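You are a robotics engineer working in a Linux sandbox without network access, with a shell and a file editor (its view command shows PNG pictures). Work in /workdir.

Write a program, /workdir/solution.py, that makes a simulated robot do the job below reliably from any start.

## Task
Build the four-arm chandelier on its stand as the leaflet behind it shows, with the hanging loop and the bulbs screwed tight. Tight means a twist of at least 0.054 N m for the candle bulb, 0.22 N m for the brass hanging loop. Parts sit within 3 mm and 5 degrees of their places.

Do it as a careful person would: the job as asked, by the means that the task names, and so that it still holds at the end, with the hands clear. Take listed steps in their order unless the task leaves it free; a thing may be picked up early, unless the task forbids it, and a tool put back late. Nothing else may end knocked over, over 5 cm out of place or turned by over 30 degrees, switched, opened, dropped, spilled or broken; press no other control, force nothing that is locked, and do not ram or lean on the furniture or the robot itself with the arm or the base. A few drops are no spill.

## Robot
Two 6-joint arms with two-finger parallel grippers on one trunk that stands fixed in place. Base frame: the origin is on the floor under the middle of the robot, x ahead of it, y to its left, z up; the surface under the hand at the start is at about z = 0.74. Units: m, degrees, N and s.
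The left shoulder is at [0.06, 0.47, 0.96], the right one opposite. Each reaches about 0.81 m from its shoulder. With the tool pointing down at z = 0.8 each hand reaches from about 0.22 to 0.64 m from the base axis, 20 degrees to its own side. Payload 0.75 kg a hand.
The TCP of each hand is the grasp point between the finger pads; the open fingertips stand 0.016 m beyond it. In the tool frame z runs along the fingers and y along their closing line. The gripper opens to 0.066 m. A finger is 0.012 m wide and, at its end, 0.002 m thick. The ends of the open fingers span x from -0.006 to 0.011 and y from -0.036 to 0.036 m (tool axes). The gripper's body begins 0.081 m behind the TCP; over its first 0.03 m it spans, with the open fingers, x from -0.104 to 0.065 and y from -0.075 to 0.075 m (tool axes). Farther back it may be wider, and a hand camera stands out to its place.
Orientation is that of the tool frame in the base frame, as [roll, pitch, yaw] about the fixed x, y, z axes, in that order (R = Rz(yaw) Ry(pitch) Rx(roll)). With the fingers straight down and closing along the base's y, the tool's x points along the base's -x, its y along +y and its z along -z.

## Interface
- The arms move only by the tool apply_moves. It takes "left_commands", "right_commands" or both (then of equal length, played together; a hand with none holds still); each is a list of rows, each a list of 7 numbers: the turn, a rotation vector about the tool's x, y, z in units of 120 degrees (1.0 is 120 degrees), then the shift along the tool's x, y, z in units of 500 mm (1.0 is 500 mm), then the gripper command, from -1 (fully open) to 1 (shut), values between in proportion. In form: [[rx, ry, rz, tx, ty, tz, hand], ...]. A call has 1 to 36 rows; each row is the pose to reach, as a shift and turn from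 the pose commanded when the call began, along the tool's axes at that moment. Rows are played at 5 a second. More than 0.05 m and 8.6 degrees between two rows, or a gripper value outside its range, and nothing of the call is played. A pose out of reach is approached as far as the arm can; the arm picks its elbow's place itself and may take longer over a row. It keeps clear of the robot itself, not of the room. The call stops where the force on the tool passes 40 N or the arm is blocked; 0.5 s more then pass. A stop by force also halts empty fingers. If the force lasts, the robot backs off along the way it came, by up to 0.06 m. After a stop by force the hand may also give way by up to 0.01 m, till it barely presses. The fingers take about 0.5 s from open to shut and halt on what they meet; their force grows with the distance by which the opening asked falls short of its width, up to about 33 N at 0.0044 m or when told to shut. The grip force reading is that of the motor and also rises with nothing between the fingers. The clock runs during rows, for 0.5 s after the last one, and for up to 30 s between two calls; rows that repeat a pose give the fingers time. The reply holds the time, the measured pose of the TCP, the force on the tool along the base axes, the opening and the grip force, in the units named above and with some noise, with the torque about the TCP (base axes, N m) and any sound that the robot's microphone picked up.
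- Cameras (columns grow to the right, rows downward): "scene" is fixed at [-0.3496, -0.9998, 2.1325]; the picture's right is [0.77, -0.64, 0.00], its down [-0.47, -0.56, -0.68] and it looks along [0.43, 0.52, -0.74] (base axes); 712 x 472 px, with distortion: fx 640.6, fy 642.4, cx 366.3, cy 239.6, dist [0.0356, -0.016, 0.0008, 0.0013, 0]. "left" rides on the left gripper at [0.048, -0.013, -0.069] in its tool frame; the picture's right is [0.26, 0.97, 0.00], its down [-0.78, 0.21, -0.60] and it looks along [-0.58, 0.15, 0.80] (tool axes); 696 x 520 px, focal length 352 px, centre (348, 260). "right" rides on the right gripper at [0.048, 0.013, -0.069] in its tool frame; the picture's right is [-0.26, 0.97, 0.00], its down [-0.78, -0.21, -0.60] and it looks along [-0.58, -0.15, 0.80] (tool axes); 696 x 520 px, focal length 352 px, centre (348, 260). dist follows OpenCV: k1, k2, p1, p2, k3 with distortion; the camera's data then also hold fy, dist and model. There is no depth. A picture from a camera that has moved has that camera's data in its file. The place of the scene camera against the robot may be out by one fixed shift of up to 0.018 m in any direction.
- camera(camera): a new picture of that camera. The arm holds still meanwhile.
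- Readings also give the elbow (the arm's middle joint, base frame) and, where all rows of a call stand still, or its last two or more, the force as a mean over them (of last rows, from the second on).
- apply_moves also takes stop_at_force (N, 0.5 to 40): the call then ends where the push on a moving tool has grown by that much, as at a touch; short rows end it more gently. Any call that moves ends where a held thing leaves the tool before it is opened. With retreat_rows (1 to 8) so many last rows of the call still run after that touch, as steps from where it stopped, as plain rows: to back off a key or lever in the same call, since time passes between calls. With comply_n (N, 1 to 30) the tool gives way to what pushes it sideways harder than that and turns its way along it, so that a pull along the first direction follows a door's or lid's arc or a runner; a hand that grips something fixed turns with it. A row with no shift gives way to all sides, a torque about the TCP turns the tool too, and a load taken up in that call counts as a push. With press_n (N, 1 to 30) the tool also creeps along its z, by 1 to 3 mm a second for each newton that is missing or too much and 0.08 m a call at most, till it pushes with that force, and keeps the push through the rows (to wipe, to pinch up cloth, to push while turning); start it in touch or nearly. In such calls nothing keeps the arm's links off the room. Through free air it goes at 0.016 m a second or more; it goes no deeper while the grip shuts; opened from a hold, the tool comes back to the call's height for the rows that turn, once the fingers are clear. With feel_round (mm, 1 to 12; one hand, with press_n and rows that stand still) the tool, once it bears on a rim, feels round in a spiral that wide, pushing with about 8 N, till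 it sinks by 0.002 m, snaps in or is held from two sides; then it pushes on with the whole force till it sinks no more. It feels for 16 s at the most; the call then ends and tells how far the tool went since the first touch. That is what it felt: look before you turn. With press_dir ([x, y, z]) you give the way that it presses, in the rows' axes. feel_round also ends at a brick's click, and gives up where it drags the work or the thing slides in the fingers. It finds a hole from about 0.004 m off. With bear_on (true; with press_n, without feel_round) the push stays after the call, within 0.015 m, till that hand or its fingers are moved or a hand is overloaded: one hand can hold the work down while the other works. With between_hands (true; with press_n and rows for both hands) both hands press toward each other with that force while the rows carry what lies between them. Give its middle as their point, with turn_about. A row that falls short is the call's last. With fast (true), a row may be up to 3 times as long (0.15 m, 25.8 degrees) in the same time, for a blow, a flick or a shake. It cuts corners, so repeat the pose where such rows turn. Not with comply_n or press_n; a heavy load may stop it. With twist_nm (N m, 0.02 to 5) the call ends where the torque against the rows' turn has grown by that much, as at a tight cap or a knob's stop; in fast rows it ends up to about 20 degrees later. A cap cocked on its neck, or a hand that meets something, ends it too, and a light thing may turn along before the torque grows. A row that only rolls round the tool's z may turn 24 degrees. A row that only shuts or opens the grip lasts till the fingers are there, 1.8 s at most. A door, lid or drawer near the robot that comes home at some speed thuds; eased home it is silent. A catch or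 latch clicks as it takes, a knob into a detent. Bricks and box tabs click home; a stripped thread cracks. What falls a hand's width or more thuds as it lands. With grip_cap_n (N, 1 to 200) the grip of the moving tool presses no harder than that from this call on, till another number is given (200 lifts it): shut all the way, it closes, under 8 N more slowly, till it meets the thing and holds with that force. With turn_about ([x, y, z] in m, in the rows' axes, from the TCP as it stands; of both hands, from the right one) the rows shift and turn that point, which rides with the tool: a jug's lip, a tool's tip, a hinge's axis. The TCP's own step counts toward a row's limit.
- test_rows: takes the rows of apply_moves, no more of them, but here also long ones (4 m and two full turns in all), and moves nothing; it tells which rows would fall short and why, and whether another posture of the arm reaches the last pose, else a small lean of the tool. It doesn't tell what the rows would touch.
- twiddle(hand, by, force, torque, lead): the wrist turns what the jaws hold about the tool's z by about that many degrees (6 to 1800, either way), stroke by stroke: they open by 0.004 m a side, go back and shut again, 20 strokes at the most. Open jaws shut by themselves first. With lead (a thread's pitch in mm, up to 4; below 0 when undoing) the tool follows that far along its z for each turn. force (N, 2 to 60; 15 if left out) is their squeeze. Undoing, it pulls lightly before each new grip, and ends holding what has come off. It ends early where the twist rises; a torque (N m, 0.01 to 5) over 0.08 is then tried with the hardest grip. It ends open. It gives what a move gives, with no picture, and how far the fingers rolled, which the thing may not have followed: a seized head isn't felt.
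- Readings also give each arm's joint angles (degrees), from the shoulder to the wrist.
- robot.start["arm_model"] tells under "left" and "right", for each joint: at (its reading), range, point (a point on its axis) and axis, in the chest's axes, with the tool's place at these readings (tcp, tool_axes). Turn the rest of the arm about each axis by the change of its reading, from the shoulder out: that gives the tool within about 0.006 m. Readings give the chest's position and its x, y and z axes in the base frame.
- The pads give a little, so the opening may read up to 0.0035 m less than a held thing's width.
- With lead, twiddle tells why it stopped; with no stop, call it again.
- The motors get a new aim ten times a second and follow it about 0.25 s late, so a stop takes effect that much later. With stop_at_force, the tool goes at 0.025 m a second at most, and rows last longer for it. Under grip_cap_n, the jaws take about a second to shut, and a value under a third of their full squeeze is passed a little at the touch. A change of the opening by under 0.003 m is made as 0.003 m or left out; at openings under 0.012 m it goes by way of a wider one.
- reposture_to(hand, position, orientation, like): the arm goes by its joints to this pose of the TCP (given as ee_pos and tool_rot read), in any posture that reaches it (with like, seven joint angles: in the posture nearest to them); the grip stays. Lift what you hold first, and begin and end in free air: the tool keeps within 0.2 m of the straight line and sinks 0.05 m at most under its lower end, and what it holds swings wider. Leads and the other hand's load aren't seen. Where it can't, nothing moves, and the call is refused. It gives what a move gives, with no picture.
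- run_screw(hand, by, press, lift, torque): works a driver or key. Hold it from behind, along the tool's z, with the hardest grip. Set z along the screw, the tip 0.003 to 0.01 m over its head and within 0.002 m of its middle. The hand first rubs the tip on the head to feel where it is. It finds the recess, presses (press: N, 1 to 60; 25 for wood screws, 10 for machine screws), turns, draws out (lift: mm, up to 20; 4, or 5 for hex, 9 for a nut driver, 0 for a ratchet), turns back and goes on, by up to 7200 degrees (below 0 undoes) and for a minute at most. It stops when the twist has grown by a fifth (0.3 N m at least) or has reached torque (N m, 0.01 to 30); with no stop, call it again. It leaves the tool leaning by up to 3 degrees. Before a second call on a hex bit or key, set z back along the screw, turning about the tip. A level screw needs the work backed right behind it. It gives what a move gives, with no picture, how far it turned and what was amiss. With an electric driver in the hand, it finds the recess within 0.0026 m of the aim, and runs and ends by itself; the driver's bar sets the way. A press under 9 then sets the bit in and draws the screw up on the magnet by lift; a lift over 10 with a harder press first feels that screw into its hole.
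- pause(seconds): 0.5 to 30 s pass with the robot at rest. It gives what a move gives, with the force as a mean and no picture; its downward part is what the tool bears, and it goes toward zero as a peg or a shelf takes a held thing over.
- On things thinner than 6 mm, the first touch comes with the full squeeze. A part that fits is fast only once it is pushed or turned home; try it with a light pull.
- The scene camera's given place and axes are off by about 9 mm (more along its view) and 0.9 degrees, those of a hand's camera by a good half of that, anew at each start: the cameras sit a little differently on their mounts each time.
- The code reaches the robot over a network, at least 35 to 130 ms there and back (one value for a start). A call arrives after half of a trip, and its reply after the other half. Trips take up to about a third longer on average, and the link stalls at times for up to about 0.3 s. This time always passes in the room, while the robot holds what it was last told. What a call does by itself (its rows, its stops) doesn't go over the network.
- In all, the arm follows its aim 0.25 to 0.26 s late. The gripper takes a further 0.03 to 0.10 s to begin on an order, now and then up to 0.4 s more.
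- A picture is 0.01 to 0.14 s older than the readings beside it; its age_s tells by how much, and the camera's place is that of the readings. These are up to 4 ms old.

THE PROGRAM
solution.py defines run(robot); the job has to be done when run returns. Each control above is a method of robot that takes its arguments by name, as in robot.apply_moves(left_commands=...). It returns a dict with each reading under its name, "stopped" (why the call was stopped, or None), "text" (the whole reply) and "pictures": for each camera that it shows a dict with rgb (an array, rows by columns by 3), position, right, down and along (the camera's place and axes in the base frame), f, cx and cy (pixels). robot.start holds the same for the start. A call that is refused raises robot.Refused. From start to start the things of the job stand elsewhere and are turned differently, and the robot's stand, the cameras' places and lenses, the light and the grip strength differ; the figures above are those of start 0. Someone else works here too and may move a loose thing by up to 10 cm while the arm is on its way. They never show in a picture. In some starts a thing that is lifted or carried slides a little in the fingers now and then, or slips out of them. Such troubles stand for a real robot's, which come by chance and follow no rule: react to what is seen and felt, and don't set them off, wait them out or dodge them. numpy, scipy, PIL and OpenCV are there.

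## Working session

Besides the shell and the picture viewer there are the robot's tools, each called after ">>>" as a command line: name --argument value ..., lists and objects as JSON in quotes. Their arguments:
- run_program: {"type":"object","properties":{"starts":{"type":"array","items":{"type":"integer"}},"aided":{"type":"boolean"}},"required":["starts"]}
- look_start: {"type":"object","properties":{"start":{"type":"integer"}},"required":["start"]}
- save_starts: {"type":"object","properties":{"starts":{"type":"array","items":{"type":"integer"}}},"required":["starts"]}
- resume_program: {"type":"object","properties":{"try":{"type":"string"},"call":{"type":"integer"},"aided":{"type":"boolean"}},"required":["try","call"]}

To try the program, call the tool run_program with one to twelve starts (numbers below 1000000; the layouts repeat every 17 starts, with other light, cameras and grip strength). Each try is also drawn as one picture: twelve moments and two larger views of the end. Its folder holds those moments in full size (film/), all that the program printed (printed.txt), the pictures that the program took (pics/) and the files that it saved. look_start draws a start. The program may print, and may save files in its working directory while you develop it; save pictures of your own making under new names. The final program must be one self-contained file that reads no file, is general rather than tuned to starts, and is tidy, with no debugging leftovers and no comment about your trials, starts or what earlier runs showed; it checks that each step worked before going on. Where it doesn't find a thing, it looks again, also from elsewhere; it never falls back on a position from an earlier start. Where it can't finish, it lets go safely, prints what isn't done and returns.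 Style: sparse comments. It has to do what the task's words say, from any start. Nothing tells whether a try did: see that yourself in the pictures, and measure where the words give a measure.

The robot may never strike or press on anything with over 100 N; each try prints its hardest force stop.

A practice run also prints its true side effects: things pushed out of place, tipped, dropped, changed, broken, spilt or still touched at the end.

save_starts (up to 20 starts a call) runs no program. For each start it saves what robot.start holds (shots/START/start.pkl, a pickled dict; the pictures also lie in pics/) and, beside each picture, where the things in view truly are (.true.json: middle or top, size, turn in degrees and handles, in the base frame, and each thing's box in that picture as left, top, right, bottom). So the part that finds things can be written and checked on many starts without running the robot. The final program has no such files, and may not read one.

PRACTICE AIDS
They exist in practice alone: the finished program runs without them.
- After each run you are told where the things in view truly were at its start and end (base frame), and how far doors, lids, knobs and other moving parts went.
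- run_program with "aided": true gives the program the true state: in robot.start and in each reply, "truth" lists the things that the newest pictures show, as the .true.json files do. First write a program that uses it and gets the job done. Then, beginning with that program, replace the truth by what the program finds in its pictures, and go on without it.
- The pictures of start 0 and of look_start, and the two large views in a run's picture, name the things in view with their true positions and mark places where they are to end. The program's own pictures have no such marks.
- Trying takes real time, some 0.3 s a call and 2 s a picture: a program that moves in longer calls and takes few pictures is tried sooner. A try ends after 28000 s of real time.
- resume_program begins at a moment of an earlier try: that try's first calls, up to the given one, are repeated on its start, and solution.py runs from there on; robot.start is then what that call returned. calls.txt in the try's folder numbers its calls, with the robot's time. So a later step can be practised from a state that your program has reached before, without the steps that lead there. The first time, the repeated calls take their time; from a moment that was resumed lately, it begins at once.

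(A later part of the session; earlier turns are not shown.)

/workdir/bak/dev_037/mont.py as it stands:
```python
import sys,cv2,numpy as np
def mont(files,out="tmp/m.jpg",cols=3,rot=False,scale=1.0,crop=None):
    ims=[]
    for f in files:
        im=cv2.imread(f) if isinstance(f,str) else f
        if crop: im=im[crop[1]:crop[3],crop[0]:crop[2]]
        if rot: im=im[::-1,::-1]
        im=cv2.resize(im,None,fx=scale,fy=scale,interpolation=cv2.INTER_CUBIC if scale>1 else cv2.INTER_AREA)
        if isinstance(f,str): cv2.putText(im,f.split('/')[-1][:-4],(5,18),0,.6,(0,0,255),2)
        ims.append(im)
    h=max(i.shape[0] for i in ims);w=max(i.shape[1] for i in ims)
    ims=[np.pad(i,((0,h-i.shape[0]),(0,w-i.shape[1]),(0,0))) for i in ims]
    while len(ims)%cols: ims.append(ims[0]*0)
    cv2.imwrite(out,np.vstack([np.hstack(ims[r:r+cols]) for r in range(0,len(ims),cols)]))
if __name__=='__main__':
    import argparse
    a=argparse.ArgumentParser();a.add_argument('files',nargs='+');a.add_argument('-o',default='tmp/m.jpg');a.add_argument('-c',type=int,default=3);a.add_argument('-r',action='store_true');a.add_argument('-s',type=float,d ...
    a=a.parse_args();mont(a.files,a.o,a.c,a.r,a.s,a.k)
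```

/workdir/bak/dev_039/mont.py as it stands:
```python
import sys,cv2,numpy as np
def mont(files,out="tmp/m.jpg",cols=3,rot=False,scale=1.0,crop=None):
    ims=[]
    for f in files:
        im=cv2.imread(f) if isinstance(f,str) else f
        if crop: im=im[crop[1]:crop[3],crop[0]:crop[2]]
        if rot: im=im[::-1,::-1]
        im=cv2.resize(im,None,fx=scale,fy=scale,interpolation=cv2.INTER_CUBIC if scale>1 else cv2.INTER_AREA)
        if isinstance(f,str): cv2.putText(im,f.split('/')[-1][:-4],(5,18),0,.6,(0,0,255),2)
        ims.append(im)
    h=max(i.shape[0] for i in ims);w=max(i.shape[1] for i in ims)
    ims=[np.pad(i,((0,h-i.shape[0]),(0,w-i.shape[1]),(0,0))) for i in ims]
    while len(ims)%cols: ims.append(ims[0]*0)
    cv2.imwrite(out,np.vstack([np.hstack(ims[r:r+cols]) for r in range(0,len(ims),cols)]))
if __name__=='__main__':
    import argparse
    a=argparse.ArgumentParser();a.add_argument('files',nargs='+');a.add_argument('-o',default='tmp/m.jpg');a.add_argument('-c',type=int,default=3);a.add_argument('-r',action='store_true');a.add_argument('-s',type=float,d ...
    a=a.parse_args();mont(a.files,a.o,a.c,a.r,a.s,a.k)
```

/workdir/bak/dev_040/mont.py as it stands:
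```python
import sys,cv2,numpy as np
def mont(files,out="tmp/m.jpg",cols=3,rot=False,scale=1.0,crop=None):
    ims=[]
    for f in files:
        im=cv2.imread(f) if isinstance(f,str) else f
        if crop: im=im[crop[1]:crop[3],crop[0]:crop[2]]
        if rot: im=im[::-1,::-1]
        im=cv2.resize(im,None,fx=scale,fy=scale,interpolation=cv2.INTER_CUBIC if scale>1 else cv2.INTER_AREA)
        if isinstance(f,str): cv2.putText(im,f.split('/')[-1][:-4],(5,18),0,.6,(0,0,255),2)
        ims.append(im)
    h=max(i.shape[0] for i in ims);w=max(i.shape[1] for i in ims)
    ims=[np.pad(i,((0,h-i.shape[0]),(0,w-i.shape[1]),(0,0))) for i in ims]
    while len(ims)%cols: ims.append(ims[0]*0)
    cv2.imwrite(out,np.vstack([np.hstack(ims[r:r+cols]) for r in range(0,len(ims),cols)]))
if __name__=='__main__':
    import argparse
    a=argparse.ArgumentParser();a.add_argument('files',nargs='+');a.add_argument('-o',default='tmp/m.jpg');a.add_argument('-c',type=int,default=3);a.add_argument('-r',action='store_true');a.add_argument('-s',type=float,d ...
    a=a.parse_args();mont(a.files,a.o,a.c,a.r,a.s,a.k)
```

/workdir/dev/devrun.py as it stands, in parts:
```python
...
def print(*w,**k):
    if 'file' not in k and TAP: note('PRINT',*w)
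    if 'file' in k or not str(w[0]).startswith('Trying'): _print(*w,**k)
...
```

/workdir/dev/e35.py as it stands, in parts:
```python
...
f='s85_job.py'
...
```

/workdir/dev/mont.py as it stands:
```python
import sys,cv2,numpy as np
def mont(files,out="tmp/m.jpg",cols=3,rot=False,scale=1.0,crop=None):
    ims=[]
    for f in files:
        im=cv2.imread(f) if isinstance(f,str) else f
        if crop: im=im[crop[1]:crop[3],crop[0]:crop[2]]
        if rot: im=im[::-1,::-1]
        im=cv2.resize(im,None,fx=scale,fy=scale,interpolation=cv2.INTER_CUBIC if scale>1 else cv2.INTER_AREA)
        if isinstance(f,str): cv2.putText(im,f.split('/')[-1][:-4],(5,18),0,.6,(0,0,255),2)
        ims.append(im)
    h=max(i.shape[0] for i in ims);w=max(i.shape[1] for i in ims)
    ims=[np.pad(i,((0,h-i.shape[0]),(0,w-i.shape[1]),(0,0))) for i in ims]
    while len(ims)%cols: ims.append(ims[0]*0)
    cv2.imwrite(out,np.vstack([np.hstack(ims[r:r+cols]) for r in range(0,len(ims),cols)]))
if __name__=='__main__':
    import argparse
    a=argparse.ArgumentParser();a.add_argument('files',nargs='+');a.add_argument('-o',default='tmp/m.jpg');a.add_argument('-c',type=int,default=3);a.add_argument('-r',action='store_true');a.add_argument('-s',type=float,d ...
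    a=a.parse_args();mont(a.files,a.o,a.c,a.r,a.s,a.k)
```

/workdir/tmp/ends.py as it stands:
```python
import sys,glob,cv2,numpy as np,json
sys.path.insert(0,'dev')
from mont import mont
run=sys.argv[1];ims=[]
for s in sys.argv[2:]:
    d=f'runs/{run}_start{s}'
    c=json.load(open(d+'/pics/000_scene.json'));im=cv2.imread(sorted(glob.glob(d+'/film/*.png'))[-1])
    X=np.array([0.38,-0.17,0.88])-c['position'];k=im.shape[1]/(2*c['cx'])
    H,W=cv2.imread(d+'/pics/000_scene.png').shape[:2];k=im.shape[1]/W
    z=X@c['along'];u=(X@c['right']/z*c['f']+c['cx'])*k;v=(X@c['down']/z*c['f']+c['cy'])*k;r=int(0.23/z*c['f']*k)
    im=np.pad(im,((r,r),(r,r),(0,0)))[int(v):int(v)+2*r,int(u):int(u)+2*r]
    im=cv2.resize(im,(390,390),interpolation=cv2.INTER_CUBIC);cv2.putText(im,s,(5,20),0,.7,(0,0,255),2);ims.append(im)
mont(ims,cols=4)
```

>>> run_program --starts '[5996,5997,5998,5999,6000,6001,6002,6003,6004,6005]' --aided false

```text
start 5996: the program ran to its end; ended at 1445 s after 812 calls; force stops 0; side effects: none; picture: runs/040_start5996/film.png
truly, at the start (base frame, m): brass chandelier body middle [0.491, -0.073, 0.848], turned 156.0 degrees; curved brass arm middle [0.325, 0.26, 0.793], turned -90.0 degrees; brass drip pan middle [0.313, -0.261, 0.759], turned -177.0 degrees; ivory candle sleeve middle [0.418, -0.484, 0.754], turned -6.0 degrees; curved brass arm middle [0.4, 0.259, 0.793], turned -90.0 degrees; brass drip pan middle [0.349, 0.045, 0.759], turned 0.0 degrees; ivory candle sleeve middle [0.328, -0.456, 0.76], turned 73.0 degrees; curved brass arm middle [0.475, 0.259, 0.793], turned -90.0 degrees; brass drip pan middle [0.296, -0.147, 0.759], turned -78.0 degrees; ivory candle sleeve middle [0.373, -0.296, 0.772], turned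 -76.0 degrees; curved brass arm middle [0.549, 0.259, 0.793], turned -90.0 degrees; brass drip pan middle [0.576, -0.246, 0.759], turned 165.0 degrees; ivory candle sleeve middle [0.502, -0.467, 0.753], turned -180.0 degrees; brass clamping plate middle [0.324, 0.133, 0.758], turned -90.0 degrees; teal baluster middle [0.399, 0.132, 0.778], turned -90.0 degrees; amber bead middle [0.289, -0.023, 0.767], turned 164.0 degrees
truly, at the end (base frame, m): brass chandelier body middle [0.383, -0.169, 0.848], turned 138.0 degrees; curved brass arm middle [0.38, -0.092, 0.855], turned 92.0 degrees; brass drip pan middle [0.389, -0.288, 0.86], turned 104.0 degrees; ivory candle sleeve middle [0.379, -0.049, 0.877], turned 166.0 degrees; curved brass arm middle [0.46, -0.166, 0.855], turned 2.0 degrees; brass drip pan middle [0.263, -0.175, 0.86], turned -178.0 degrees; ivory candle sleeve middle [0.503, -0.164, 0.877], turned -155.0 degrees; curved brass arm middle [0.387, -0.246, 0.855], turned -87.0 degrees; brass drip pan middle [0.379, -0.049, 0.86], turned 29.0 degrees; ivory candle sleeve middle [0.39, -0.288, 0.877], turned -109.0 degrees; curved brass arm middle [0.306, -0.172, 0.855], turned -178.0 degrees; brass drip pan middle [0.503, -0.163, 0.86], turned 157.0 degrees; ivory candle sleeve middle [0.264, -0.174, 0.877], turned 28.0 degrees; brass clamping plate middle [0.383, -0.168, 0.846], turned 3.0 degrees; teal baluster middle [0.383, -0.169, 0.878], turned -57.0 degrees; amber bead middle [0.383, -0.169, 0.919], turned 178.0 degrees
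The chandelier is built.

start 5997: the program ran to its end; ended at 1375 s after 786 calls; force stops 0; side effects: none; picture: runs/040_start5997/film.png
truly, at the start (base frame, m): brass chandelier body middle [0.49, -0.053, 0.848], turned -90.0 degrees; curved brass arm middle [0.328, 0.261, 0.793], turned -90.0 degrees; brass drip pan middle [0.287, -0.026, 0.759], turned -138.0 degrees; ivory candle sleeve middle [0.624, -0.367, 0.754], turned -88.0 degrees; curved brass arm middle [0.403, 0.26, 0.793], turned -90.0 degrees; brass drip pan middle [0.328, -0.234, 0.759], turned 122.0 degrees; ivory candle sleeve middle [0.398, -0.317, 0.772], turned -90.0 degrees; curved brass arm middle [0.478, 0.259, 0.793], turned -90.0 degrees; brass drip pan middle [0.298, -0.113, 0.759], turned -80.0 degrees; ivory candle sleeve middle [0.475, -0.439, 0.772], turned -52.0 degrees; curved brass arm middle [0.552, 0.259, 0.793], turned -91.0 degrees; brass drip pan middle [0.584, -0.205, 0.759], turned -11.0 degrees; ivory candle sleeve middle [0.582, -0.438, 0.772], turned -75.0 degrees; brass clamping plate middle [0.278, 0.111, 0.757], turned 2.0 degrees; teal baluster middle [0.357, 0.112, 0.778], turned 106.0 degrees; amber bead middle [0.483, 0.06, 0.767], turned -1.0 degrees
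truly, at the end (base frame, m): brass chandelier body middle [0.363, -0.168, 0.848], turned -117.0 degrees; curved brass arm middle [0.289, -0.19, 0.855], turned -164.0 degrees; brass drip pan middle [0.327, -0.054, 0.86], turned -38.0 degrees; ivory candle sleeve middle [0.327, -0.054, 0.876], turned 35.0 degrees; curved brass arm middle [0.437, -0.146, 0.855], turned 17.0 degrees; brass drip pan middle [0.249, -0.202, 0.86], turned -49.0 degrees; ivory candle sleeve middle [0.398, -0.282, 0.876], turned -163.0 degrees; curved brass arm middle [0.386, -0.242, 0.855], turned -73.0 degrees; brass drip pan middle [0.478, -0.134, 0.86], turned -72.0 degrees; ivory candle sleeve middle [0.478, -0.133, 0.877], turned -29.0 degrees; curved brass arm middle [0.34, -0.094, 0.855], turned 107.0 degrees; brass drip pan middle [0.398, -0.283, 0.86], turned -85.0 degrees; ivory candle sleeve middle [0.249, -0.202, 0.876], turned 121.0 degrees; brass clamping plate middle [0.363, -0.167, 0.846], turned -175.0 degrees; teal baluster middle [0.363, -0.168, 0.878], turned 152.0 degrees; amber bead middle [0.364, -0.168, 0.919], turned 22.0 degrees
The chandelier is built.

start 5998: the program ran to its end; ended at 1587 s after 871 calls; force stops 0; side effects: none; picture: runs/040_start5998/film.png
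truly, at the start (base frame, m): brass chandelier body middle [0.495, -0.055, 0.848], turned -90.0 degrees; curved brass arm middle [0.331, 0.257, 0.793], turned -90.0 degrees; brass drip pan middle [0.286, -0.128, 0.759], turned 54.0 degrees; ivory candle sleeve middle [0.636, -0.373, 0.753], turned 88.0 degrees; curved brass arm middle [0.406, 0.257, 0.793], turned -90.0 degrees; brass drip pan middle [0.494, -0.489, 0.747], turned 92.0 degrees; ivory candle sleeve middle [0.404, -0.464, 0.76], turned 62.0 degrees; curved brass arm middle [0.481, 0.257, 0.793], turned -90.0 degrees; brass drip pan middle [0.385, -0.179, 0.759], turned -171.0 degrees; ivory candle sleeve middle [0.304, -0.496, 0.753], turned -176.0 degrees; curved brass arm middle [0.554, 0.257, 0.793], turned -90.0 degrees; brass drip pan middle [0.601, -0.193, 0.759], turned 8.0 degrees; ivory candle sleeve middle [0.288, -0.292, 0.772], turned 150.0 degrees; teal baluster middle [0.366, 0.078, 0.778], turned -129.0 degrees; amber bead middle [0.496, 0.064, 0.767], turned -33.0 degrees; candle bulb middle [0.33, -0.39, 0.8], turned -90.0 degrees
truly, at the end (base frame, m): brass chandelier body middle [0.355, -0.162, 0.848], turned -106.0 degrees; curved brass arm middle [0.318, -0.094, 0.855], turned 118.0 degrees; brass drip pan middle [0.25, -0.219, 0.86], turned -32.0 degrees; ivory candle sleeve middle [0.249, -0.22, 0.876], turned 103.0 degrees; curved brass arm middle [0.423, -0.125, 0.855], turned 28.0 degrees; brass drip pan middle [0.411, -0.268, 0.86], turned 31.0 degrees; ivory candle sleeve middle [0.299, -0.057, 0.876], turned -168.0 degrees; brass drip pan middle [0.461, -0.104, 0.86], turned -45.0 degrees; ivory candle sleeve middle [0.412, -0.267, 0.877], turned 0.0 degrees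; curved brass arm middle [0.287, -0.199, 0.855], turned -152.0 degrees; brass drip pan middle [0.298, -0.057, 0.86], turned 173.0 degrees; ivory candle sleeve middle [0.46, -0.105, 0.876], turned -41.0 degrees; brass clamping plate middle [0.355, -0.162, 0.846], turned 0.0 degrees; teal baluster middle [0.355, -0.161, 0.878], turned -97.0 degrees; amber bead middle [0.355, -0.162, 0.919], turned -117.0 degrees; candle bulb middle [0.298, -0.056, 0.927], turned 76.0 degrees
Trying again: the pan is not where it was.
Trying again: no sleeve can be picked up.
Trying again: no sleeve can be picked up.
The chandelier is built.

start 5999: the program ran to its end; ended at 1478 s after 831 calls; force stops 0; side effects: none; picture: runs/040_start5999/film.png
truly, at the start (base frame, m): brass chandelier body middle [0.499, -0.022, 0.848], turned 2.0 degrees; curved brass arm middle [0.301, 0.24, 0.789], turned 48.0 degrees; brass drip pan middle [0.336, -0.124, 0.759], turned 29.0 degrees; ivory candle sleeve middle [0.507, -0.466, 0.76], turned 83.0 degrees; curved brass arm middle [0.406, 0.257, 0.793], turned -90.0 degrees; brass drip pan middle [0.405, -0.24, 0.759], turned -90.0 degrees; ivory candle sleeve middle [0.412, -0.437, 0.772], turned -171.0 degrees; curved brass arm middle [0.481, 0.257, 0.793], turned -90.0 degrees; brass drip pan middle [0.48, -0.24, 0.759], turned -90.0 degrees; ivory candle sleeve middle [0.287, -0.312, 0.772], turned 22.0 degrees; curved brass arm middle [0.554, 0.257, 0.793], turned -90.0 degrees; brass drip pan middle [0.563, -0.188, 0.759], turned -56.0 degrees; ivory candle sleeve middle [0.563, -0.437, 0.772], turned -159.0 degrees; brass clamping plate middle [0.339, 0.089, 0.758], turned -54.0 degrees; teal baluster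 middle [0.317, -0.043, 0.778], turned 108.0 degrees; amber bead middle [0.48, 0.13, 0.767], turned -90.0 degrees
truly, at the end (base frame, m): brass chandelier body middle [0.353, -0.159, 0.848], turned 27.0 degrees; curved brass arm middle [0.427, -0.183, 0.855], turned -19.0 degrees; brass drip pan middle [0.392, -0.045, 0.86], turned 100.0 degrees; curved brass arm middle [0.378, -0.085, 0.855], turned 71.0 degrees; brass drip pan middle [0.467, -0.196, 0.86], turned -113.0 degrees; ivory candle sleeve middle [0.24, -0.121, 0.877], turned 40.0 degrees; curved brass arm middle [0.28, -0.135, 0.855], turned 162.0 degrees; brass drip pan middle [0.24, -0.12, 0.86], turned 107.0 degrees; ivory candle sleeve middle [0.468, -0.196, 0.876], turned 64.0 degrees; curved brass arm middle [0.33, -0.233, 0.855], turned -108.0 degrees; brass drip pan middle [0.317, -0.272, 0.86], turned -158.0 degrees; ivory candle sleeve middle [0.392, -0.046, 0.877], turned 7.0 degrees; brass clamping plate middle [0.353, -0.159, 0.846], turned -74.0 degrees; teal baluster middle [0.353, -0.159, 0.878], turned 94.0 degrees; amber bead middle [0.353, -0.159, 0.919], turned -80.0 degrees; candle bulb middle [0.239, -0.121, 0.928], turned 109.0 degrees
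Trying again: the pan is not where it was.
The chandelier is built.

start 6000: the program ran to its end; ended at 1782 s after 1035 calls; force stops 0; side effects: none; picture: runs/040_start6000/film.png
truly, at the start (base frame, m): brass chandelier body middle [0.342, -0.101, 0.848], turned 129.0 degrees; curved brass arm middle [0.307, 0.225, 0.793], turned 90.0 degrees; brass drip pan middle [0.324, -0.25, 0.759], turned -91.0 degrees; ivory candle sleeve middle [0.323, -0.33, 0.772], turned -91.0 degrees; curved brass arm middle [0.407, 0.246, 0.793], turned -91.0 degrees; brass drip pan middle [0.399, -0.251, 0.759], turned -91.0 degrees; ivory candle sleeve middle [0.446, -0.455, 0.772], turned 153.0 degrees; curved brass arm middle [0.482, 0.245, 0.793], turned -91.0 degrees; brass drip pan middle [0.474, -0.252, 0.759], turned -91.0 degrees; ivory candle sleeve middle [0.465, -0.307, 0.772], turned -175.0 degrees; curved brass arm middle [0.555, 0.244, 0.793], turned -91.0 degrees; brass drip pan middle [0.582, -0.034, 0.759], turned 154.0 degrees; ivory candle sleeve middle [0.597, -0.334, 0.772], turned -10.0 degrees; brass clamping plate middle [0.292, 0.125, 0.758], turned -7.0 degrees; teal baluster middle [0.361, 0.07, 0.778], turned 1.0 degrees; amber bead middle [0.499, 0.08, 0.767], turned -83.0 degrees
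truly, at the end (base frame, m): brass chandelier body middle [0.344, -0.13, 0.848], turned 125.0 degrees; curved brass arm middle [0.358, -0.054, 0.855], turned 79.0 degrees; brass drip pan middle [0.323, -0.248, 0.86], turned 131.0 degrees; ivory candle sleeve middle [0.226, -0.107, 0.876], turned -31.0 degrees; curved brass arm middle [0.268, -0.116, 0.855], turned 169.0 degrees; brass drip pan middle [0.463, -0.149, 0.86], turned -101.0 degrees; ivory candle sleeve middle [0.462, -0.149, 0.876], turned -156.0 degrees; curved brass arm middle [0.331, -0.206, 0.855], turned -100.0 degrees; brass drip pan middle [0.226, -0.107, 0.86], turned 46.0 degrees; ivory candle sleeve middle [0.323, -0.247, 0.876], turned -110.0 degrees; brass clamping plate middle [0.343, -0.13, 0.846], turned 67.0 degrees; teal baluster middle [0.344, -0.13, 0.878], turned 49.0 degrees; candle bulb middle [0.324, -0.249, 0.927], turned -2.0 degrees; candle bulb middle [0.463, -0.149, 0.927], turned 165.0 degrees; candle bulb middle [0.225, -0.108, 0.927], turned -157.0 degrees; candle bulb middle [0.366, -0.011, 0.928], turned 175.0 degrees
Trying again: the arm has slid in the fingers.
Trying again: the place is out of reach.
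Trying again: the arm swings in the fingers.
Trying again: the arm swings in the fingers.
Trying again: the arm is not where it was.
Trying again: the arm is not recognised in the fingers.
Trying again: the bead does not go on.
Trying again: the sleeve has slid in the fingers.
The chandelier is built.

start 6001: the program ran to its end; ended at 1415 s after 811 calls; force stops 0; side effects: none; picture: runs/040_start6001/film.png
truly, at the start (base frame, m): brass chandelier body middle [0.365, -0.016, 0.848], turned -28.0 degrees; curved brass arm middle [0.331, 0.257, 0.793], turned -90.0 degrees; brass drip pan middle [0.3, -0.258, 0.759], turned -111.0 degrees; ivory candle sleeve middle [0.447, -0.297, 0.772], turned -80.0 degrees; curved brass arm middle [0.406, 0.257, 0.793], turned -90.0 degrees; brass drip pan middle [0.405, -0.24, 0.759], turned -90.0 degrees; ivory candle sleeve middle [0.589, -0.323, 0.772], turned -104.0 degrees; curved brass arm middle [0.481, 0.257, 0.793], turned -90.0 degrees; brass drip pan middle [0.48, -0.24, 0.759], turned -90.0 degrees; ivory candle sleeve middle [0.43, -0.47, 0.76], turned -177.0 degrees; curved brass arm middle [0.554, 0.257, 0.793], turned -90.0 degrees; brass drip pan middle [0.556, -0.024, 0.759], turned 109.0 degrees; ivory candle sleeve middle [0.583, -0.466, 0.76], turned -61.0 degrees; brass clamping plate middle [0.33, 0.13, 0.758], turned -90.0 degrees; teal baluster middle [0.405, 0.13, 0.778], turned -90.0 degrees; amber bead middle [0.441, -0.172, 0.767], turned -51.0 degrees
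truly, at the end (base frame, m): brass chandelier body middle [0.354, -0.138, 0.848], turned -28.0 degrees; curved brass arm middle [0.332, -0.064, 0.855], turned 106.0 degrees; brass drip pan middle [0.239, -0.172, 0.86], turned 89.0 degrees; ivory candle sleeve middle [0.468, -0.104, 0.877], turned 85.0 degrees; curved brass arm middle [0.428, -0.116, 0.855], turned 16.0 degrees; brass drip pan middle [0.388, -0.252, 0.86], turned -167.0 degrees; ivory candle sleeve middle [0.321, -0.022, 0.877], turned -2.0 degrees; curved brass arm middle [0.28, -0.16, 0.855], turned -164.0 degrees; brass drip pan middle [0.469, -0.103, 0.86], turned -73.0 degrees; ivory candle sleeve middle [0.387, -0.253, 0.877], turned 100.0 degrees; curved brass arm middle [0.376, -0.212, 0.855], turned -74.0 degrees; brass drip pan middle [0.32, -0.023, 0.86], turned 28.0 degrees; ivory candle sleeve middle [0.239, -0.172, 0.877], turned 139.0 degrees; brass clamping plate middle [0.353, -0.138, 0.846], turned 16.0 degrees; teal baluster middle [0.353, -0.138, 0.878], turned 152.0 degrees; amber bead middle [0.354, -0.137, 0.919], turned -23.0 degrees
Trying again: the bead is not where it was.
The chandelier is built.

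start 6002: the program ran to its end; ended at 1508 s after 862 calls; force stops 0; side effects: none; picture: runs/040_start6002/film.png
truly, at the start (base frame, m): brass chandelier body middle [0.495, -0.105, 0.848], turned -90.0 degrees; curved brass arm middle [0.331, 0.207, 0.793], turned -90.0 degrees; brass drip pan middle [0.324, -0.135, 0.759], turned -108.0 degrees; ivory candle sleeve middle [0.364, -0.384, 0.772], turned 65.0 degrees; curved brass arm middle [0.406, 0.207, 0.793], turned -90.0 degrees; brass drip pan middle [0.378, -0.232, 0.759], turned -30.0 degrees; ivory candle sleeve middle [0.59, -0.376, 0.772], turned -71.0 degrees; curved brass arm middle [0.488, 0.191, 0.793], turned 83.0 degrees; brass drip pan middle [0.48, -0.29, 0.759], turned -90.0 degrees; ivory candle sleeve middle [0.48, -0.37, 0.772], turned -90.0 degrees; curved brass arm middle [0.554, 0.207, 0.793], turned -90.0 degrees; brass drip pan middle [0.558, -0.25, 0.759], turned 16.0 degrees; ivory candle sleeve middle [0.423, -0.517, 0.76], turned -96.0 degrees; brass clamping plate middle [0.33, 0.08, 0.758], turned -90.0 degrees; teal baluster middle [0.303, -0.012, 0.778], turned -64.0 degrees; amber bead middle [0.48, 0.08, 0.767], turned -90.0 degrees
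truly, at the end (base frame, m): brass chandelier body middle [0.35, -0.179, 0.848], turned -69.0 degrees; curved brass arm middle [0.382, -0.108, 0.855], turned 66.0 degrees; brass drip pan middle [0.459, -0.23, 0.86], turned -133.0 degrees; ivory candle sleeve middle [0.399, -0.07, 0.876], turned 134.0 degrees; curved brass arm middle [0.421, -0.211, 0.855], turned -25.0 degrees; brass drip pan middle [0.3, -0.287, 0.86], turned 171.0 degrees; ivory candle sleeve middle [0.459, -0.229, 0.876], turned -104.0 degrees; curved brass arm middle [0.28, -0.147, 0.855], turned 155.0 degrees; brass drip pan middle [0.4, -0.068, 0.86], turned -12.0 degrees; ivory candle sleeve middle [0.242, -0.129, 0.876], turned 84.0 degrees; curved brass arm middle [0.318, -0.249, 0.855], turned -115.0 degrees; brass drip pan middle [0.242, -0.129, 0.86], turned -170.0 degrees; ivory candle sleeve middle [0.3, -0.287, 0.877], turned -154.0 degrees; brass clamping plate middle [0.35, -0.179, 0.846], turned -93.0 degrees; teal baluster middle [0.35, -0.179, 0.878], turned -90.0 degrees; amber bead middle [0.35, -0.179, 0.919], turned -100.0 degrees
The chandelier is built.

start 6003: the program ran to its end; ended at 1478 s after 836 calls; force stops 0; side effects: none; picture: runs/040_start6003/film.png
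truly, at the start (base frame, m): brass chandelier body middle [0.586, -0.065, 0.848], turned -142.0 degrees; curved brass arm middle [0.431, 0.257, 0.793], turned -90.0 degrees; brass drip pan middle [0.391, -0.165, 0.759], turned -151.0 degrees; ivory candle sleeve middle [0.632, -0.342, 0.772], turned 95.0 degrees; curved brass arm middle [0.506, 0.257, 0.793], turned -90.0 degrees; brass drip pan middle [0.394, -0.474, 0.747], turned -56.0 degrees; ivory candle sleeve middle [0.684, -0.476, 0.753], turned -175.0 degrees; curved brass arm middle [0.581, 0.257, 0.793], turned -90.0 degrees; brass drip pan middle [0.58, -0.24, 0.759], turned -90.0 degrees; ivory candle sleeve middle [0.684, -0.321, 0.772], turned -59.0 degrees; curved brass arm middle [0.654, 0.257, 0.793], turned -90.0 degrees; brass drip pan middle [0.677, -0.254, 0.759], turned 2.0 degrees; ivory candle sleeve middle [0.597, -0.476, 0.753], turned 0.0 degrees; brass clamping plate middle [0.407, 0.105, 0.758], turned 112.0 degrees; teal baluster middle [0.505, 0.13, 0.778], turned -90.0 degrees; amber bead middle [0.594, 0.107, 0.767], turned -68.0 degrees
truly, at the end (base frame, m): brass chandelier body middle [0.433, -0.221, 0.848], turned -149.0 degrees; curved brass arm middle [0.508, -0.241, 0.855], turned -15.0 degrees; brass drip pan middle [0.549, -0.252, 0.86], turned -155.0 degrees; ivory candle sleeve middle [0.463, -0.105, 0.877], turned 174.0 degrees; curved brass arm middle [0.452, -0.146, 0.855], turned 75.0 degrees; brass drip pan middle [0.464, -0.105, 0.86], turned 30.0 degrees; ivory candle sleeve middle [0.402, -0.336, 0.877], turned -91.0 degrees; curved brass arm middle [0.358, -0.202, 0.855], turned 165.0 degrees; brass drip pan middle [0.317, -0.192, 0.86], turned 66.0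 degrees; ivory candle sleeve middle [0.549, -0.251, 0.877], turned -59.0 degrees; curved brass arm middle [0.413, -0.296, 0.855], turned -105.0 degrees; brass drip pan middle [0.403, -0.336, 0.86], turned -12.0 degrees; ivory candle sleeve middle [0.317, -0.191, 0.877], turned 74.0 degrees; brass clamping plate middle [0.433, -0.221, 0.846], turned 161.0 degrees; teal baluster middle [0.433, -0.221, 0.878], turned -110.0 degrees; amber bead middle [0.433, -0.221, 0.919], turned -69.0 degrees
The chandelier is built.

start 6004: the program ran to its end; ended at 1475 s after 864 calls; force stops 0; side effects: none; picture: runs/040_start6004/film.png
truly, at the start (base frame, m): brass chandelier body middle [0.495, -0.055, 0.848], turned -90.0 degrees; curved brass arm middle [0.331, 0.257, 0.793], turned -90.0 degrees; brass drip pan middle [0.32, 0.028, 0.759], turned -25.0 degrees; ivory candle sleeve middle [0.356, -0.327, 0.772], turned -151.0 degrees; curved brass arm middle [0.406, 0.257, 0.793], turned -90.0 degrees; brass drip pan middle [0.461, -0.475, 0.747], turned -136.0 degrees; ivory candle sleeve middle [0.463, -0.298, 0.772], turned 97.0 degrees; curved brass arm middle [0.481, 0.257, 0.793], turned -90.0 degrees; brass drip pan middle [0.441, -0.185, 0.759], turned 50.0 degrees; ivory candle sleeve middle [0.304, -0.32, 0.772], turned -130.0 degrees; curved brass arm middle [0.552, 0.259, 0.793], turned -66.0 degrees; brass drip pan middle [0.581, -0.221, 0.759], turned 44.0 degrees; ivory candle sleeve middle [0.665, -0.386, 0.754], turned -130.0 degrees; brass clamping plate middle [0.33, 0.13, 0.758], turned -90.0 degrees; teal baluster middle [0.352, -0.139, 0.778], turned 147.0 degrees; amber bead middle [0.49, 0.076, 0.767], turned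 -48.0 degrees
truly, at the end (base frame, m): brass chandelier body middle [0.362, -0.145, 0.848], turned -122.0 degrees; curved brass arm middle [0.345, -0.07, 0.855], turned 102.0 degrees; brass drip pan middle [0.335, -0.029, 0.86], turned 67.0 degrees; curved brass arm middle [0.437, -0.129, 0.855], turned 12.0 degrees; brass drip pan middle [0.389, -0.262, 0.86], turned 161.0 degrees; ivory candle sleeve middle [0.389, -0.262, 0.877], turned 16.0 degrees; curved brass arm middle [0.287, -0.163, 0.855], turned -167.0 degrees; brass drip pan middle [0.246, -0.173, 0.86], turned -113.0 degrees; ivory candle sleeve middle [0.479, -0.119, 0.877], turned 51.0 degrees; curved brass arm middle [0.379, -0.221, 0.855], turned -77.0 degrees; brass drip pan middle [0.479, -0.119, 0.86], turned 52.0 degrees; ivory candle sleeve middle [0.246, -0.172, 0.877], turned -170.0 degrees; brass clamping plate middle [0.362, -0.145, 0.846], turned 18.0 degrees; teal baluster middle [0.362, -0.146, 0.878], turned -114.0 degrees; amber bead middle [0.361, -0.145, 0.919], turned -144.0 degrees; candle bulb middle [0.389, -0.263, 0.928], turned 44.0 degrees
The chandelier is built.

start 6005: the program ran to its end; ended at 1439 s after 833 calls; force stops 0; side effects: none; picture: runs/040_start6005/film.png
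truly, at the start (base frame, m): brass chandelier body middle [0.495, -0.055, 0.848], turned -90.0 degrees; curved brass arm middle [0.331, 0.257, 0.793], turned -90.0 degrees; brass drip pan middle [0.303, -0.236, 0.759], turned -149.0 degrees; ivory candle sleeve middle [0.291, -0.475, 0.753], turned 167.0 degrees; curved brass arm middle [0.406, 0.257, 0.793], turned -90.0 degrees; brass drip pan middle [0.317, 0.005, 0.759], turned -33.0 degrees; ivory candle sleeve middle [0.593, -0.322, 0.772], turned -100.0 degrees; curved brass arm middle [0.481, 0.257, 0.793], turned -90.0 degrees; brass drip pan middle [0.277, -0.145, 0.756], turned 59.0 degrees; ivory candle sleeve middle [0.456, -0.313, 0.772], turned -107.0 degrees; curved brass arm middle [0.554, 0.257, 0.793], turned -90.0 degrees; brass drip pan middle [0.594, -0.243, 0.759], turned 51.0 degrees; ivory candle sleeve middle [0.506, -0.462, 0.76], turned -15.0 degrees; brass clamping plate middle [0.288, 0.089, 0.758], turned -105.0 degrees; teal baluster middle [0.48, 0.13, 0.778], turned 147.0 degrees; amber bead middle [0.343, -0.071, 0.767], turned -111.0 degrees
truly, at the end (base frame, m): brass chandelier body middle [0.357, -0.165, 0.848], turned -100.0 degrees; curved brass arm middle [0.313, -0.102, 0.855], turned 125.0 degrees; brass drip pan middle [0.424, -0.265, 0.86], turned 163.0 degrees; ivory candle sleeve middle [0.257, -0.233, 0.876], turned 149.0 degrees; curved brass arm middle [0.421, -0.122, 0.855], turned 33.0 degrees; brass drip pan middle [0.458, -0.098, 0.86], turned -8.0 degrees; ivory candle sleeve middle [0.289, -0.067, 0.876], turned 30.0 degrees; curved brass arm middle [0.4, -0.229, 0.855], turned -56.0 degrees; brass drip pan middle [0.258, -0.232, 0.86], turned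 -137.0 degrees; ivory candle sleeve middle [0.457, -0.099, 0.876], turned 131.0 degrees; curved brass arm middle [0.293, -0.209, 0.855], turned -146.0 degrees; brass drip pan middle [0.289, -0.066, 0.86], turned 179.0 degrees; ivory candle sleeve middle [0.424, -0.265, 0.876], turned -67.0 degrees; brass clamping plate middle [0.357, -0.165, 0.846], turned -40.0 degrees; teal baluster middle [0.357, -0.166, 0.878], turned 150.0 degrees; amber bead middle [0.357, -0.166, 0.919], turned -78.0 degrees
Trying again: the bead is not where it was.
The chandelier is built.
```

```bash
cd /workdir; python tmp/ends.py 040 5996 5997 5998 5999 6000 6001 6002 6003 6004 6005; cp tmp/m.jpg tmp/ends040.jpg
python - <<'E' > tmp/l.txt
import glob,sys
for s in range(5996,6006):
    fs=sorted(glob.glob(f'runs/040_start{s}/pics/*.png'),key=lambda f:int(f.split('/')[-1].split('_')[0]));n=[int(f.split('/')[-1].split('_')[0]) for f in fs]
    a=[k for k in range(1,len(n)) if n[k]-n[k-1]>=20]
    print(s,[(n[k],n[k]-n[k-1]) for k in a],file=sys.stderr)
    print(*[fs[k] for k in a][-5:])
E
python dev/mont.py $(head -5 tmp/l.txt) -c 5 -s 0.44; cp tmp/m.jpg tmp/ma.jpg; python dev/mont.py $(tail -5 tmp/l.txt) -c 5 -s 0.44; cp tmp/m.jpg tmp/mb.jpg; cmp solution.py runs/040_start6005/solution.py && echo same
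```

```text
same5996 [(478, 54), (717, 32), (774, 35), (816, 23), (867, 29)]
5997 [(454, 53), (696, 25), (750, 30), (792, 24), (841, 23)]
5998 [(476, 68), (772, 26), (830, 36), (879, 29), (927, 26)]
5999 [(520, 61), (754, 26), (795, 26), (833, 22), (886, 32)]
6000 [(644, 53), (946, 28), (991, 27), (1040, 25), (1093, 25)]
6001 [(469, 66), (720, 29), (763, 27), (813, 29), (866, 31)]
6002 [(515, 51), (766, 29), (816, 28), (867, 29), (917, 24)]
6003 [(531, 52), (754, 23), (801, 25), (841, 24), (891, 30)]
6004 [(515, 54), (776, 29), (825, 29), (875, 29), (918, 27)]
6005 [(492, 52), (733, 26), (784, 32), (841, 35), (887, 24)]
```

View /workdir/tmp/ends040.jpg

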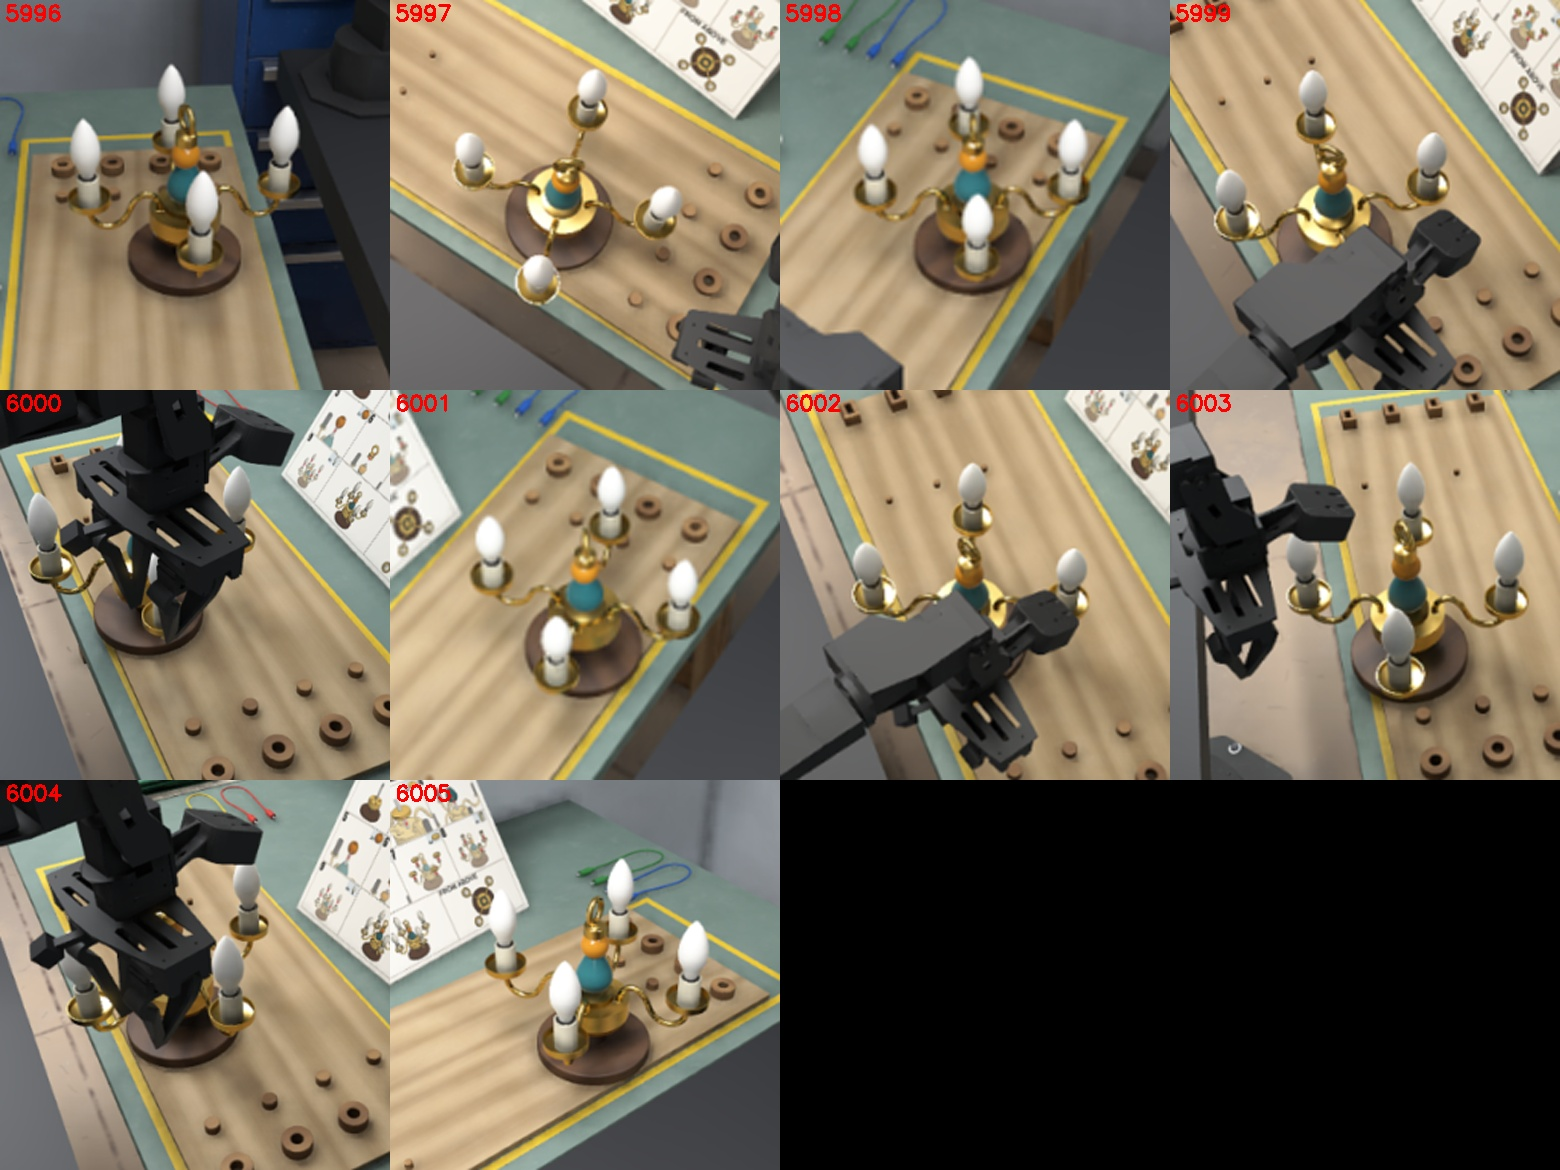

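View /workdir/tmp/ma.jpg

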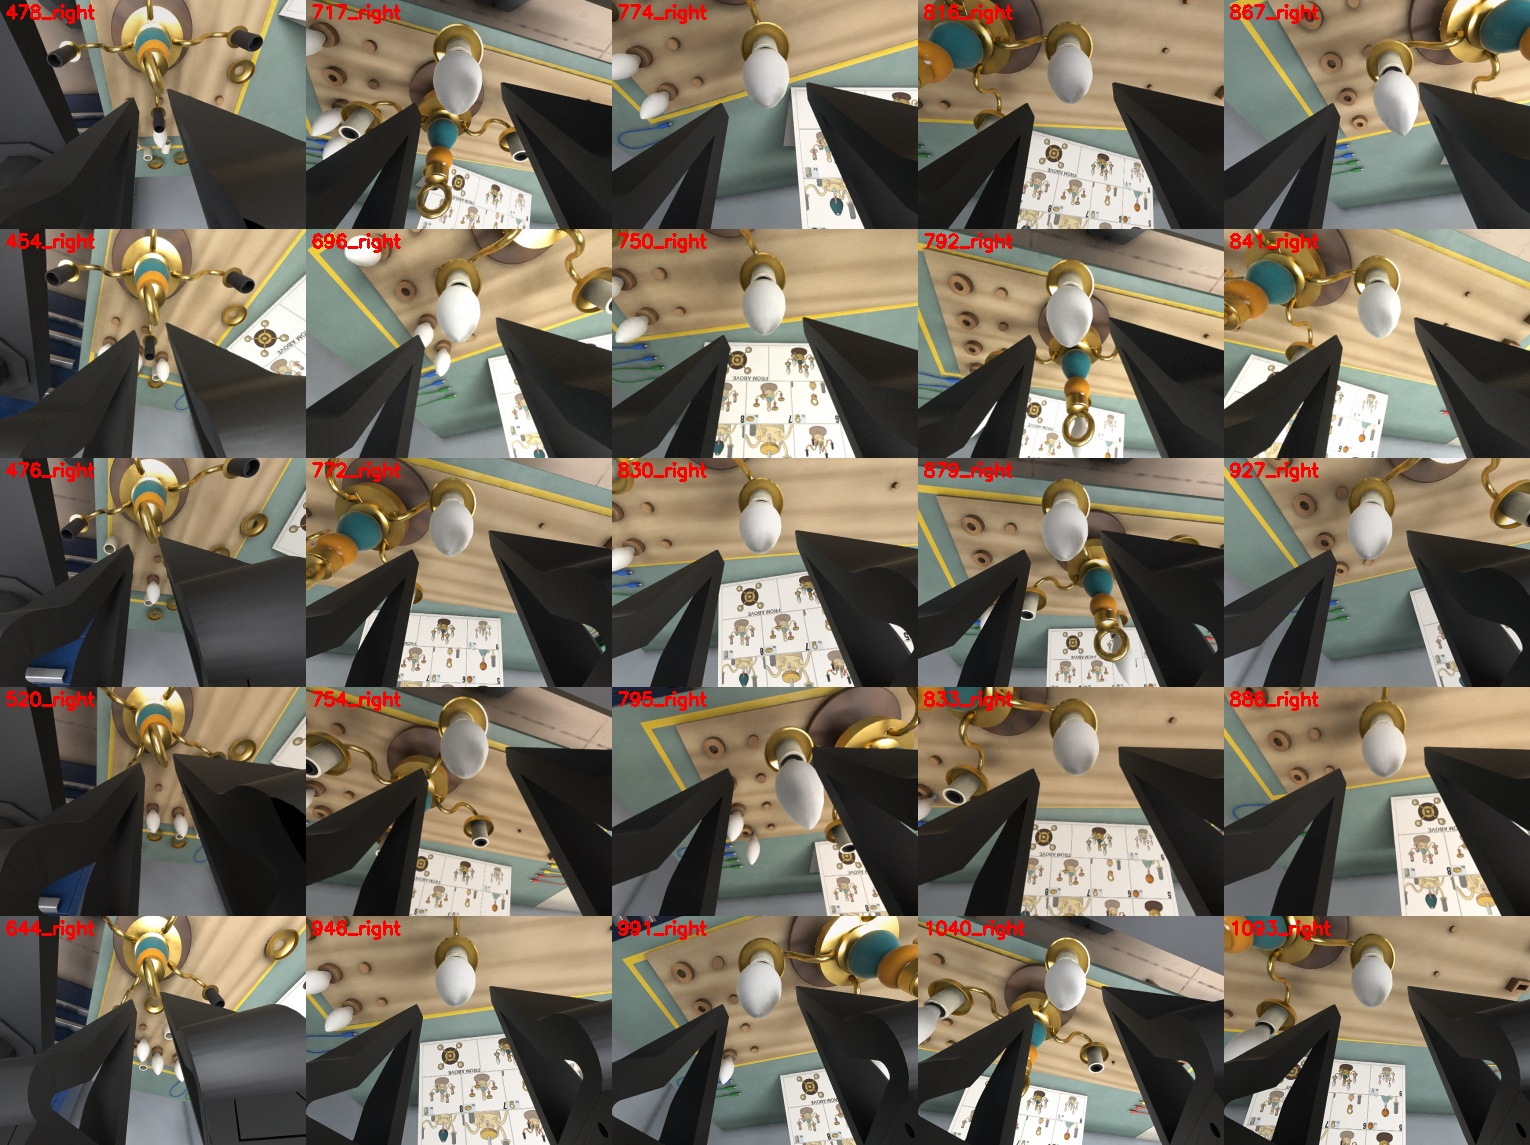

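View /workdir/tmp/mb.jpg

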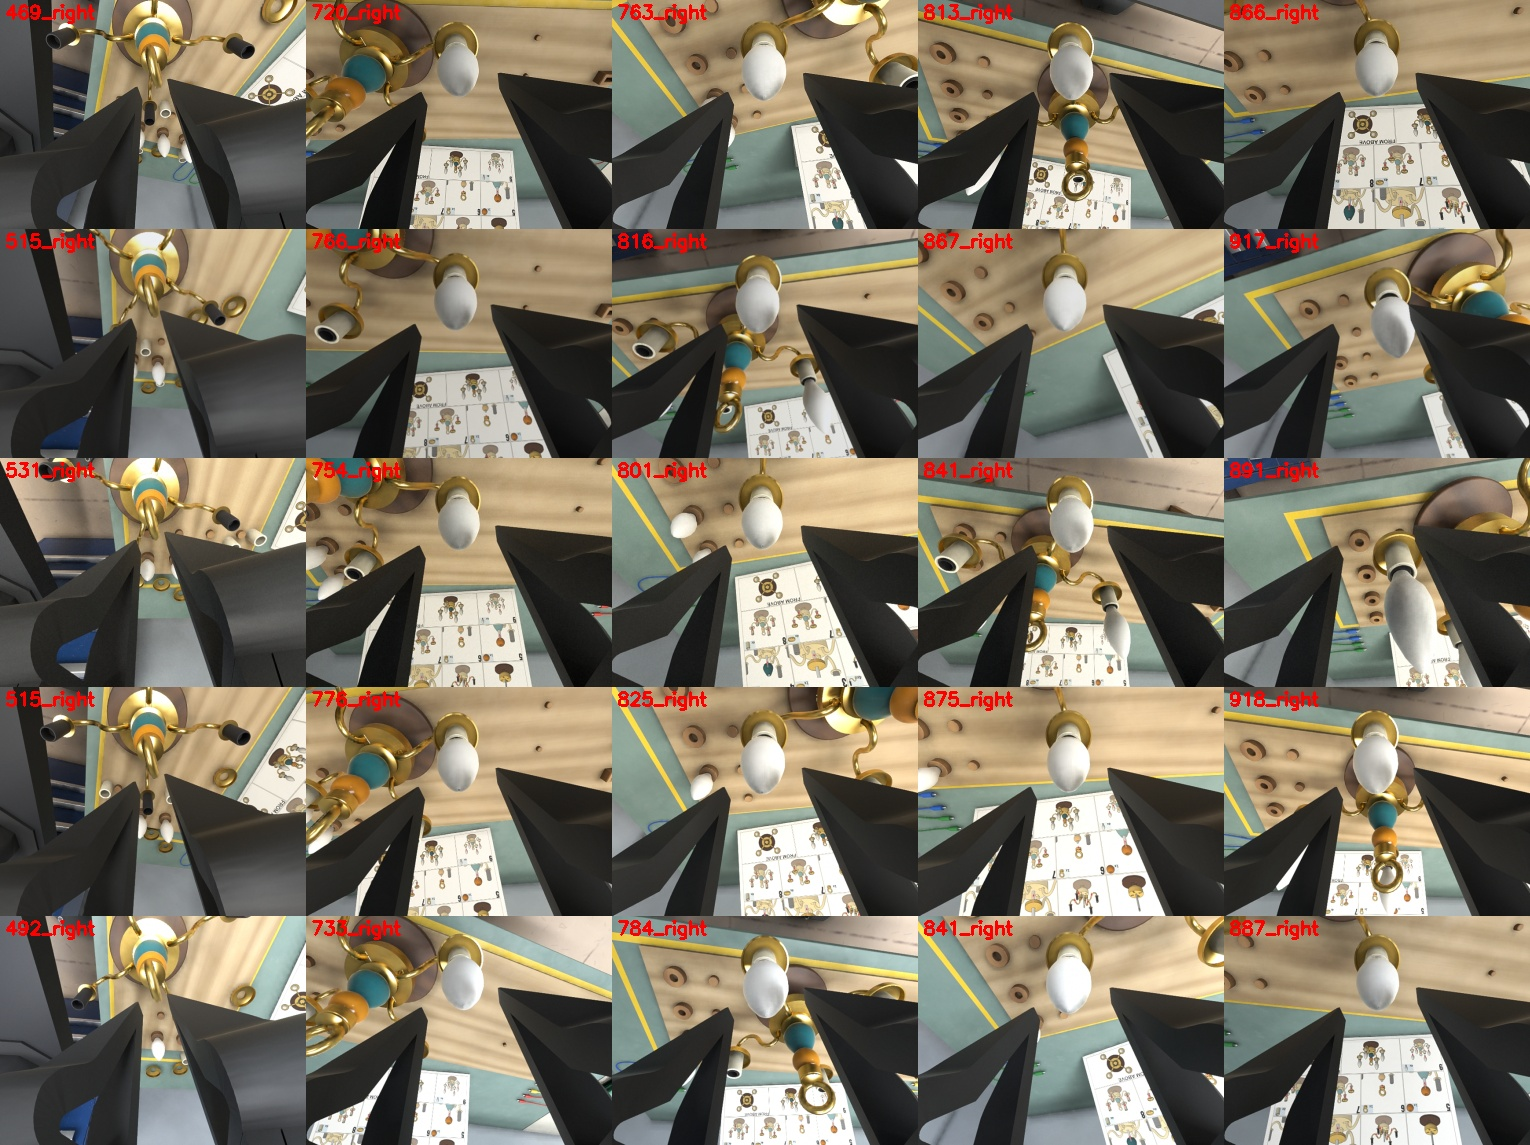

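```bash
cd /workdir; sed -n 1,25p solution.py; grep -n "#" solution.py | cut -c1-150; grep -n -i -E "truth|debug|pickle|np\.load|open\(|imwrite|trial|earlier run" solution.py; tail -28 solution.py; cmp solution.py bak/final_040.py && echo unchanged
```

```text
"""Assembles the four-arm chandelier with two arms and their hand cameras."""
import weakref
from contextlib import suppress
from functools import cached_property, lru_cache, partial, reduce
from itertools import islice, product, zip_longest

import cv2
import numpy as np
from scipy import ndimage
from scipy.interpolate import CubicSpline
from scipy.optimize import minimize
from scipy.spatial import ConvexHull, cKDTree
from scipy.spatial.transform import Rotation

MM = 0.001
DEG = np.pi / 180
UP = np.array([0.0, 0.0, 1.0])


def batches(items, size):
    return np.array_split(items, len(items) // size + 1)


# ---------------------------------------------------------------- poses

24:# ---------------------------------------------------------------- poses
91:# ---------------------------------------------------------------- solids
292:# ---------------------------------------------------------------- the parts, in mm, each standing on z = 0
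356:# ---------------------------------------------------------------- the arm's geometry
405:# ---------------------------------------------------------------- pictures
500:# ---------------------------------------------------------------- estimation
874:# ---------------------------------------------------------------- finding things
1219:# ---------------------------------------------------------------- moving a hand
1380:# ---------------------------------------------------------------- planning
1385:# The point gripped, the turns about z and tilts of the tool, how far beyond the TCP the point lies, the width,
1386:# and the slant of a bent tube there.
1612:# ---------------------------------------------------------------- the job
1614:# In the leaflet's order: where a part rests in the frame of the body or an arm, and the height of its guide's top.
1621:# Degrees run in briskly, degrees a step from there on, the rise of the twist that ends a stroke, and the reading
1622:# at which a part is tight with room for the wrist's friction.
1624:# An arm goes in with its socket high and against the outer wall of its slot: the other way round it wedges.
1626:# The radius of the stand, how far behind its middle it turns when dragged by an arm, and the play of that arm.
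1628:# Places of the tool with their yaw and tilt, from which the whole tray and the table round it are seen.
    def assemble(self):
        for kind in ORDER:
            for count in range(COUNTS[kind]):
                self.align()
                if not self.persist(partial(self.mount, kind), lambda: self.count(kind) > count, 14):
                    raise Hopeless(f"the next {kind} cannot be fitted")

    def finish(self):
        for hand in sorted(self.hands, key=lambda hand: hand.load is None):
            for step in (partial(self.deliver, seats=[]), self.set_down, self.park):
                try:
                    if hand.load or step == self.park:
                        step(hand)
                except Exception as trouble:
                    print(f"While clearing away: {trouble}.")
        missing = {kind: COUNTS[kind] - self.count(kind) for kind in ORDER}
        self.faults += [f"{count} x {kind} not fitted" for kind, count in missing.items() if count]
        print("Not done: " + "; ".join(self.faults) + "." if self.faults else "The chandelier is built.")


def run(robot):
    job = Job(robot)
    try:
        job.prepare()
        job.assemble()
    except Exception as trouble:
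        print(f"Giving up: {trouble}.")
    job.finish()
unchanged
```

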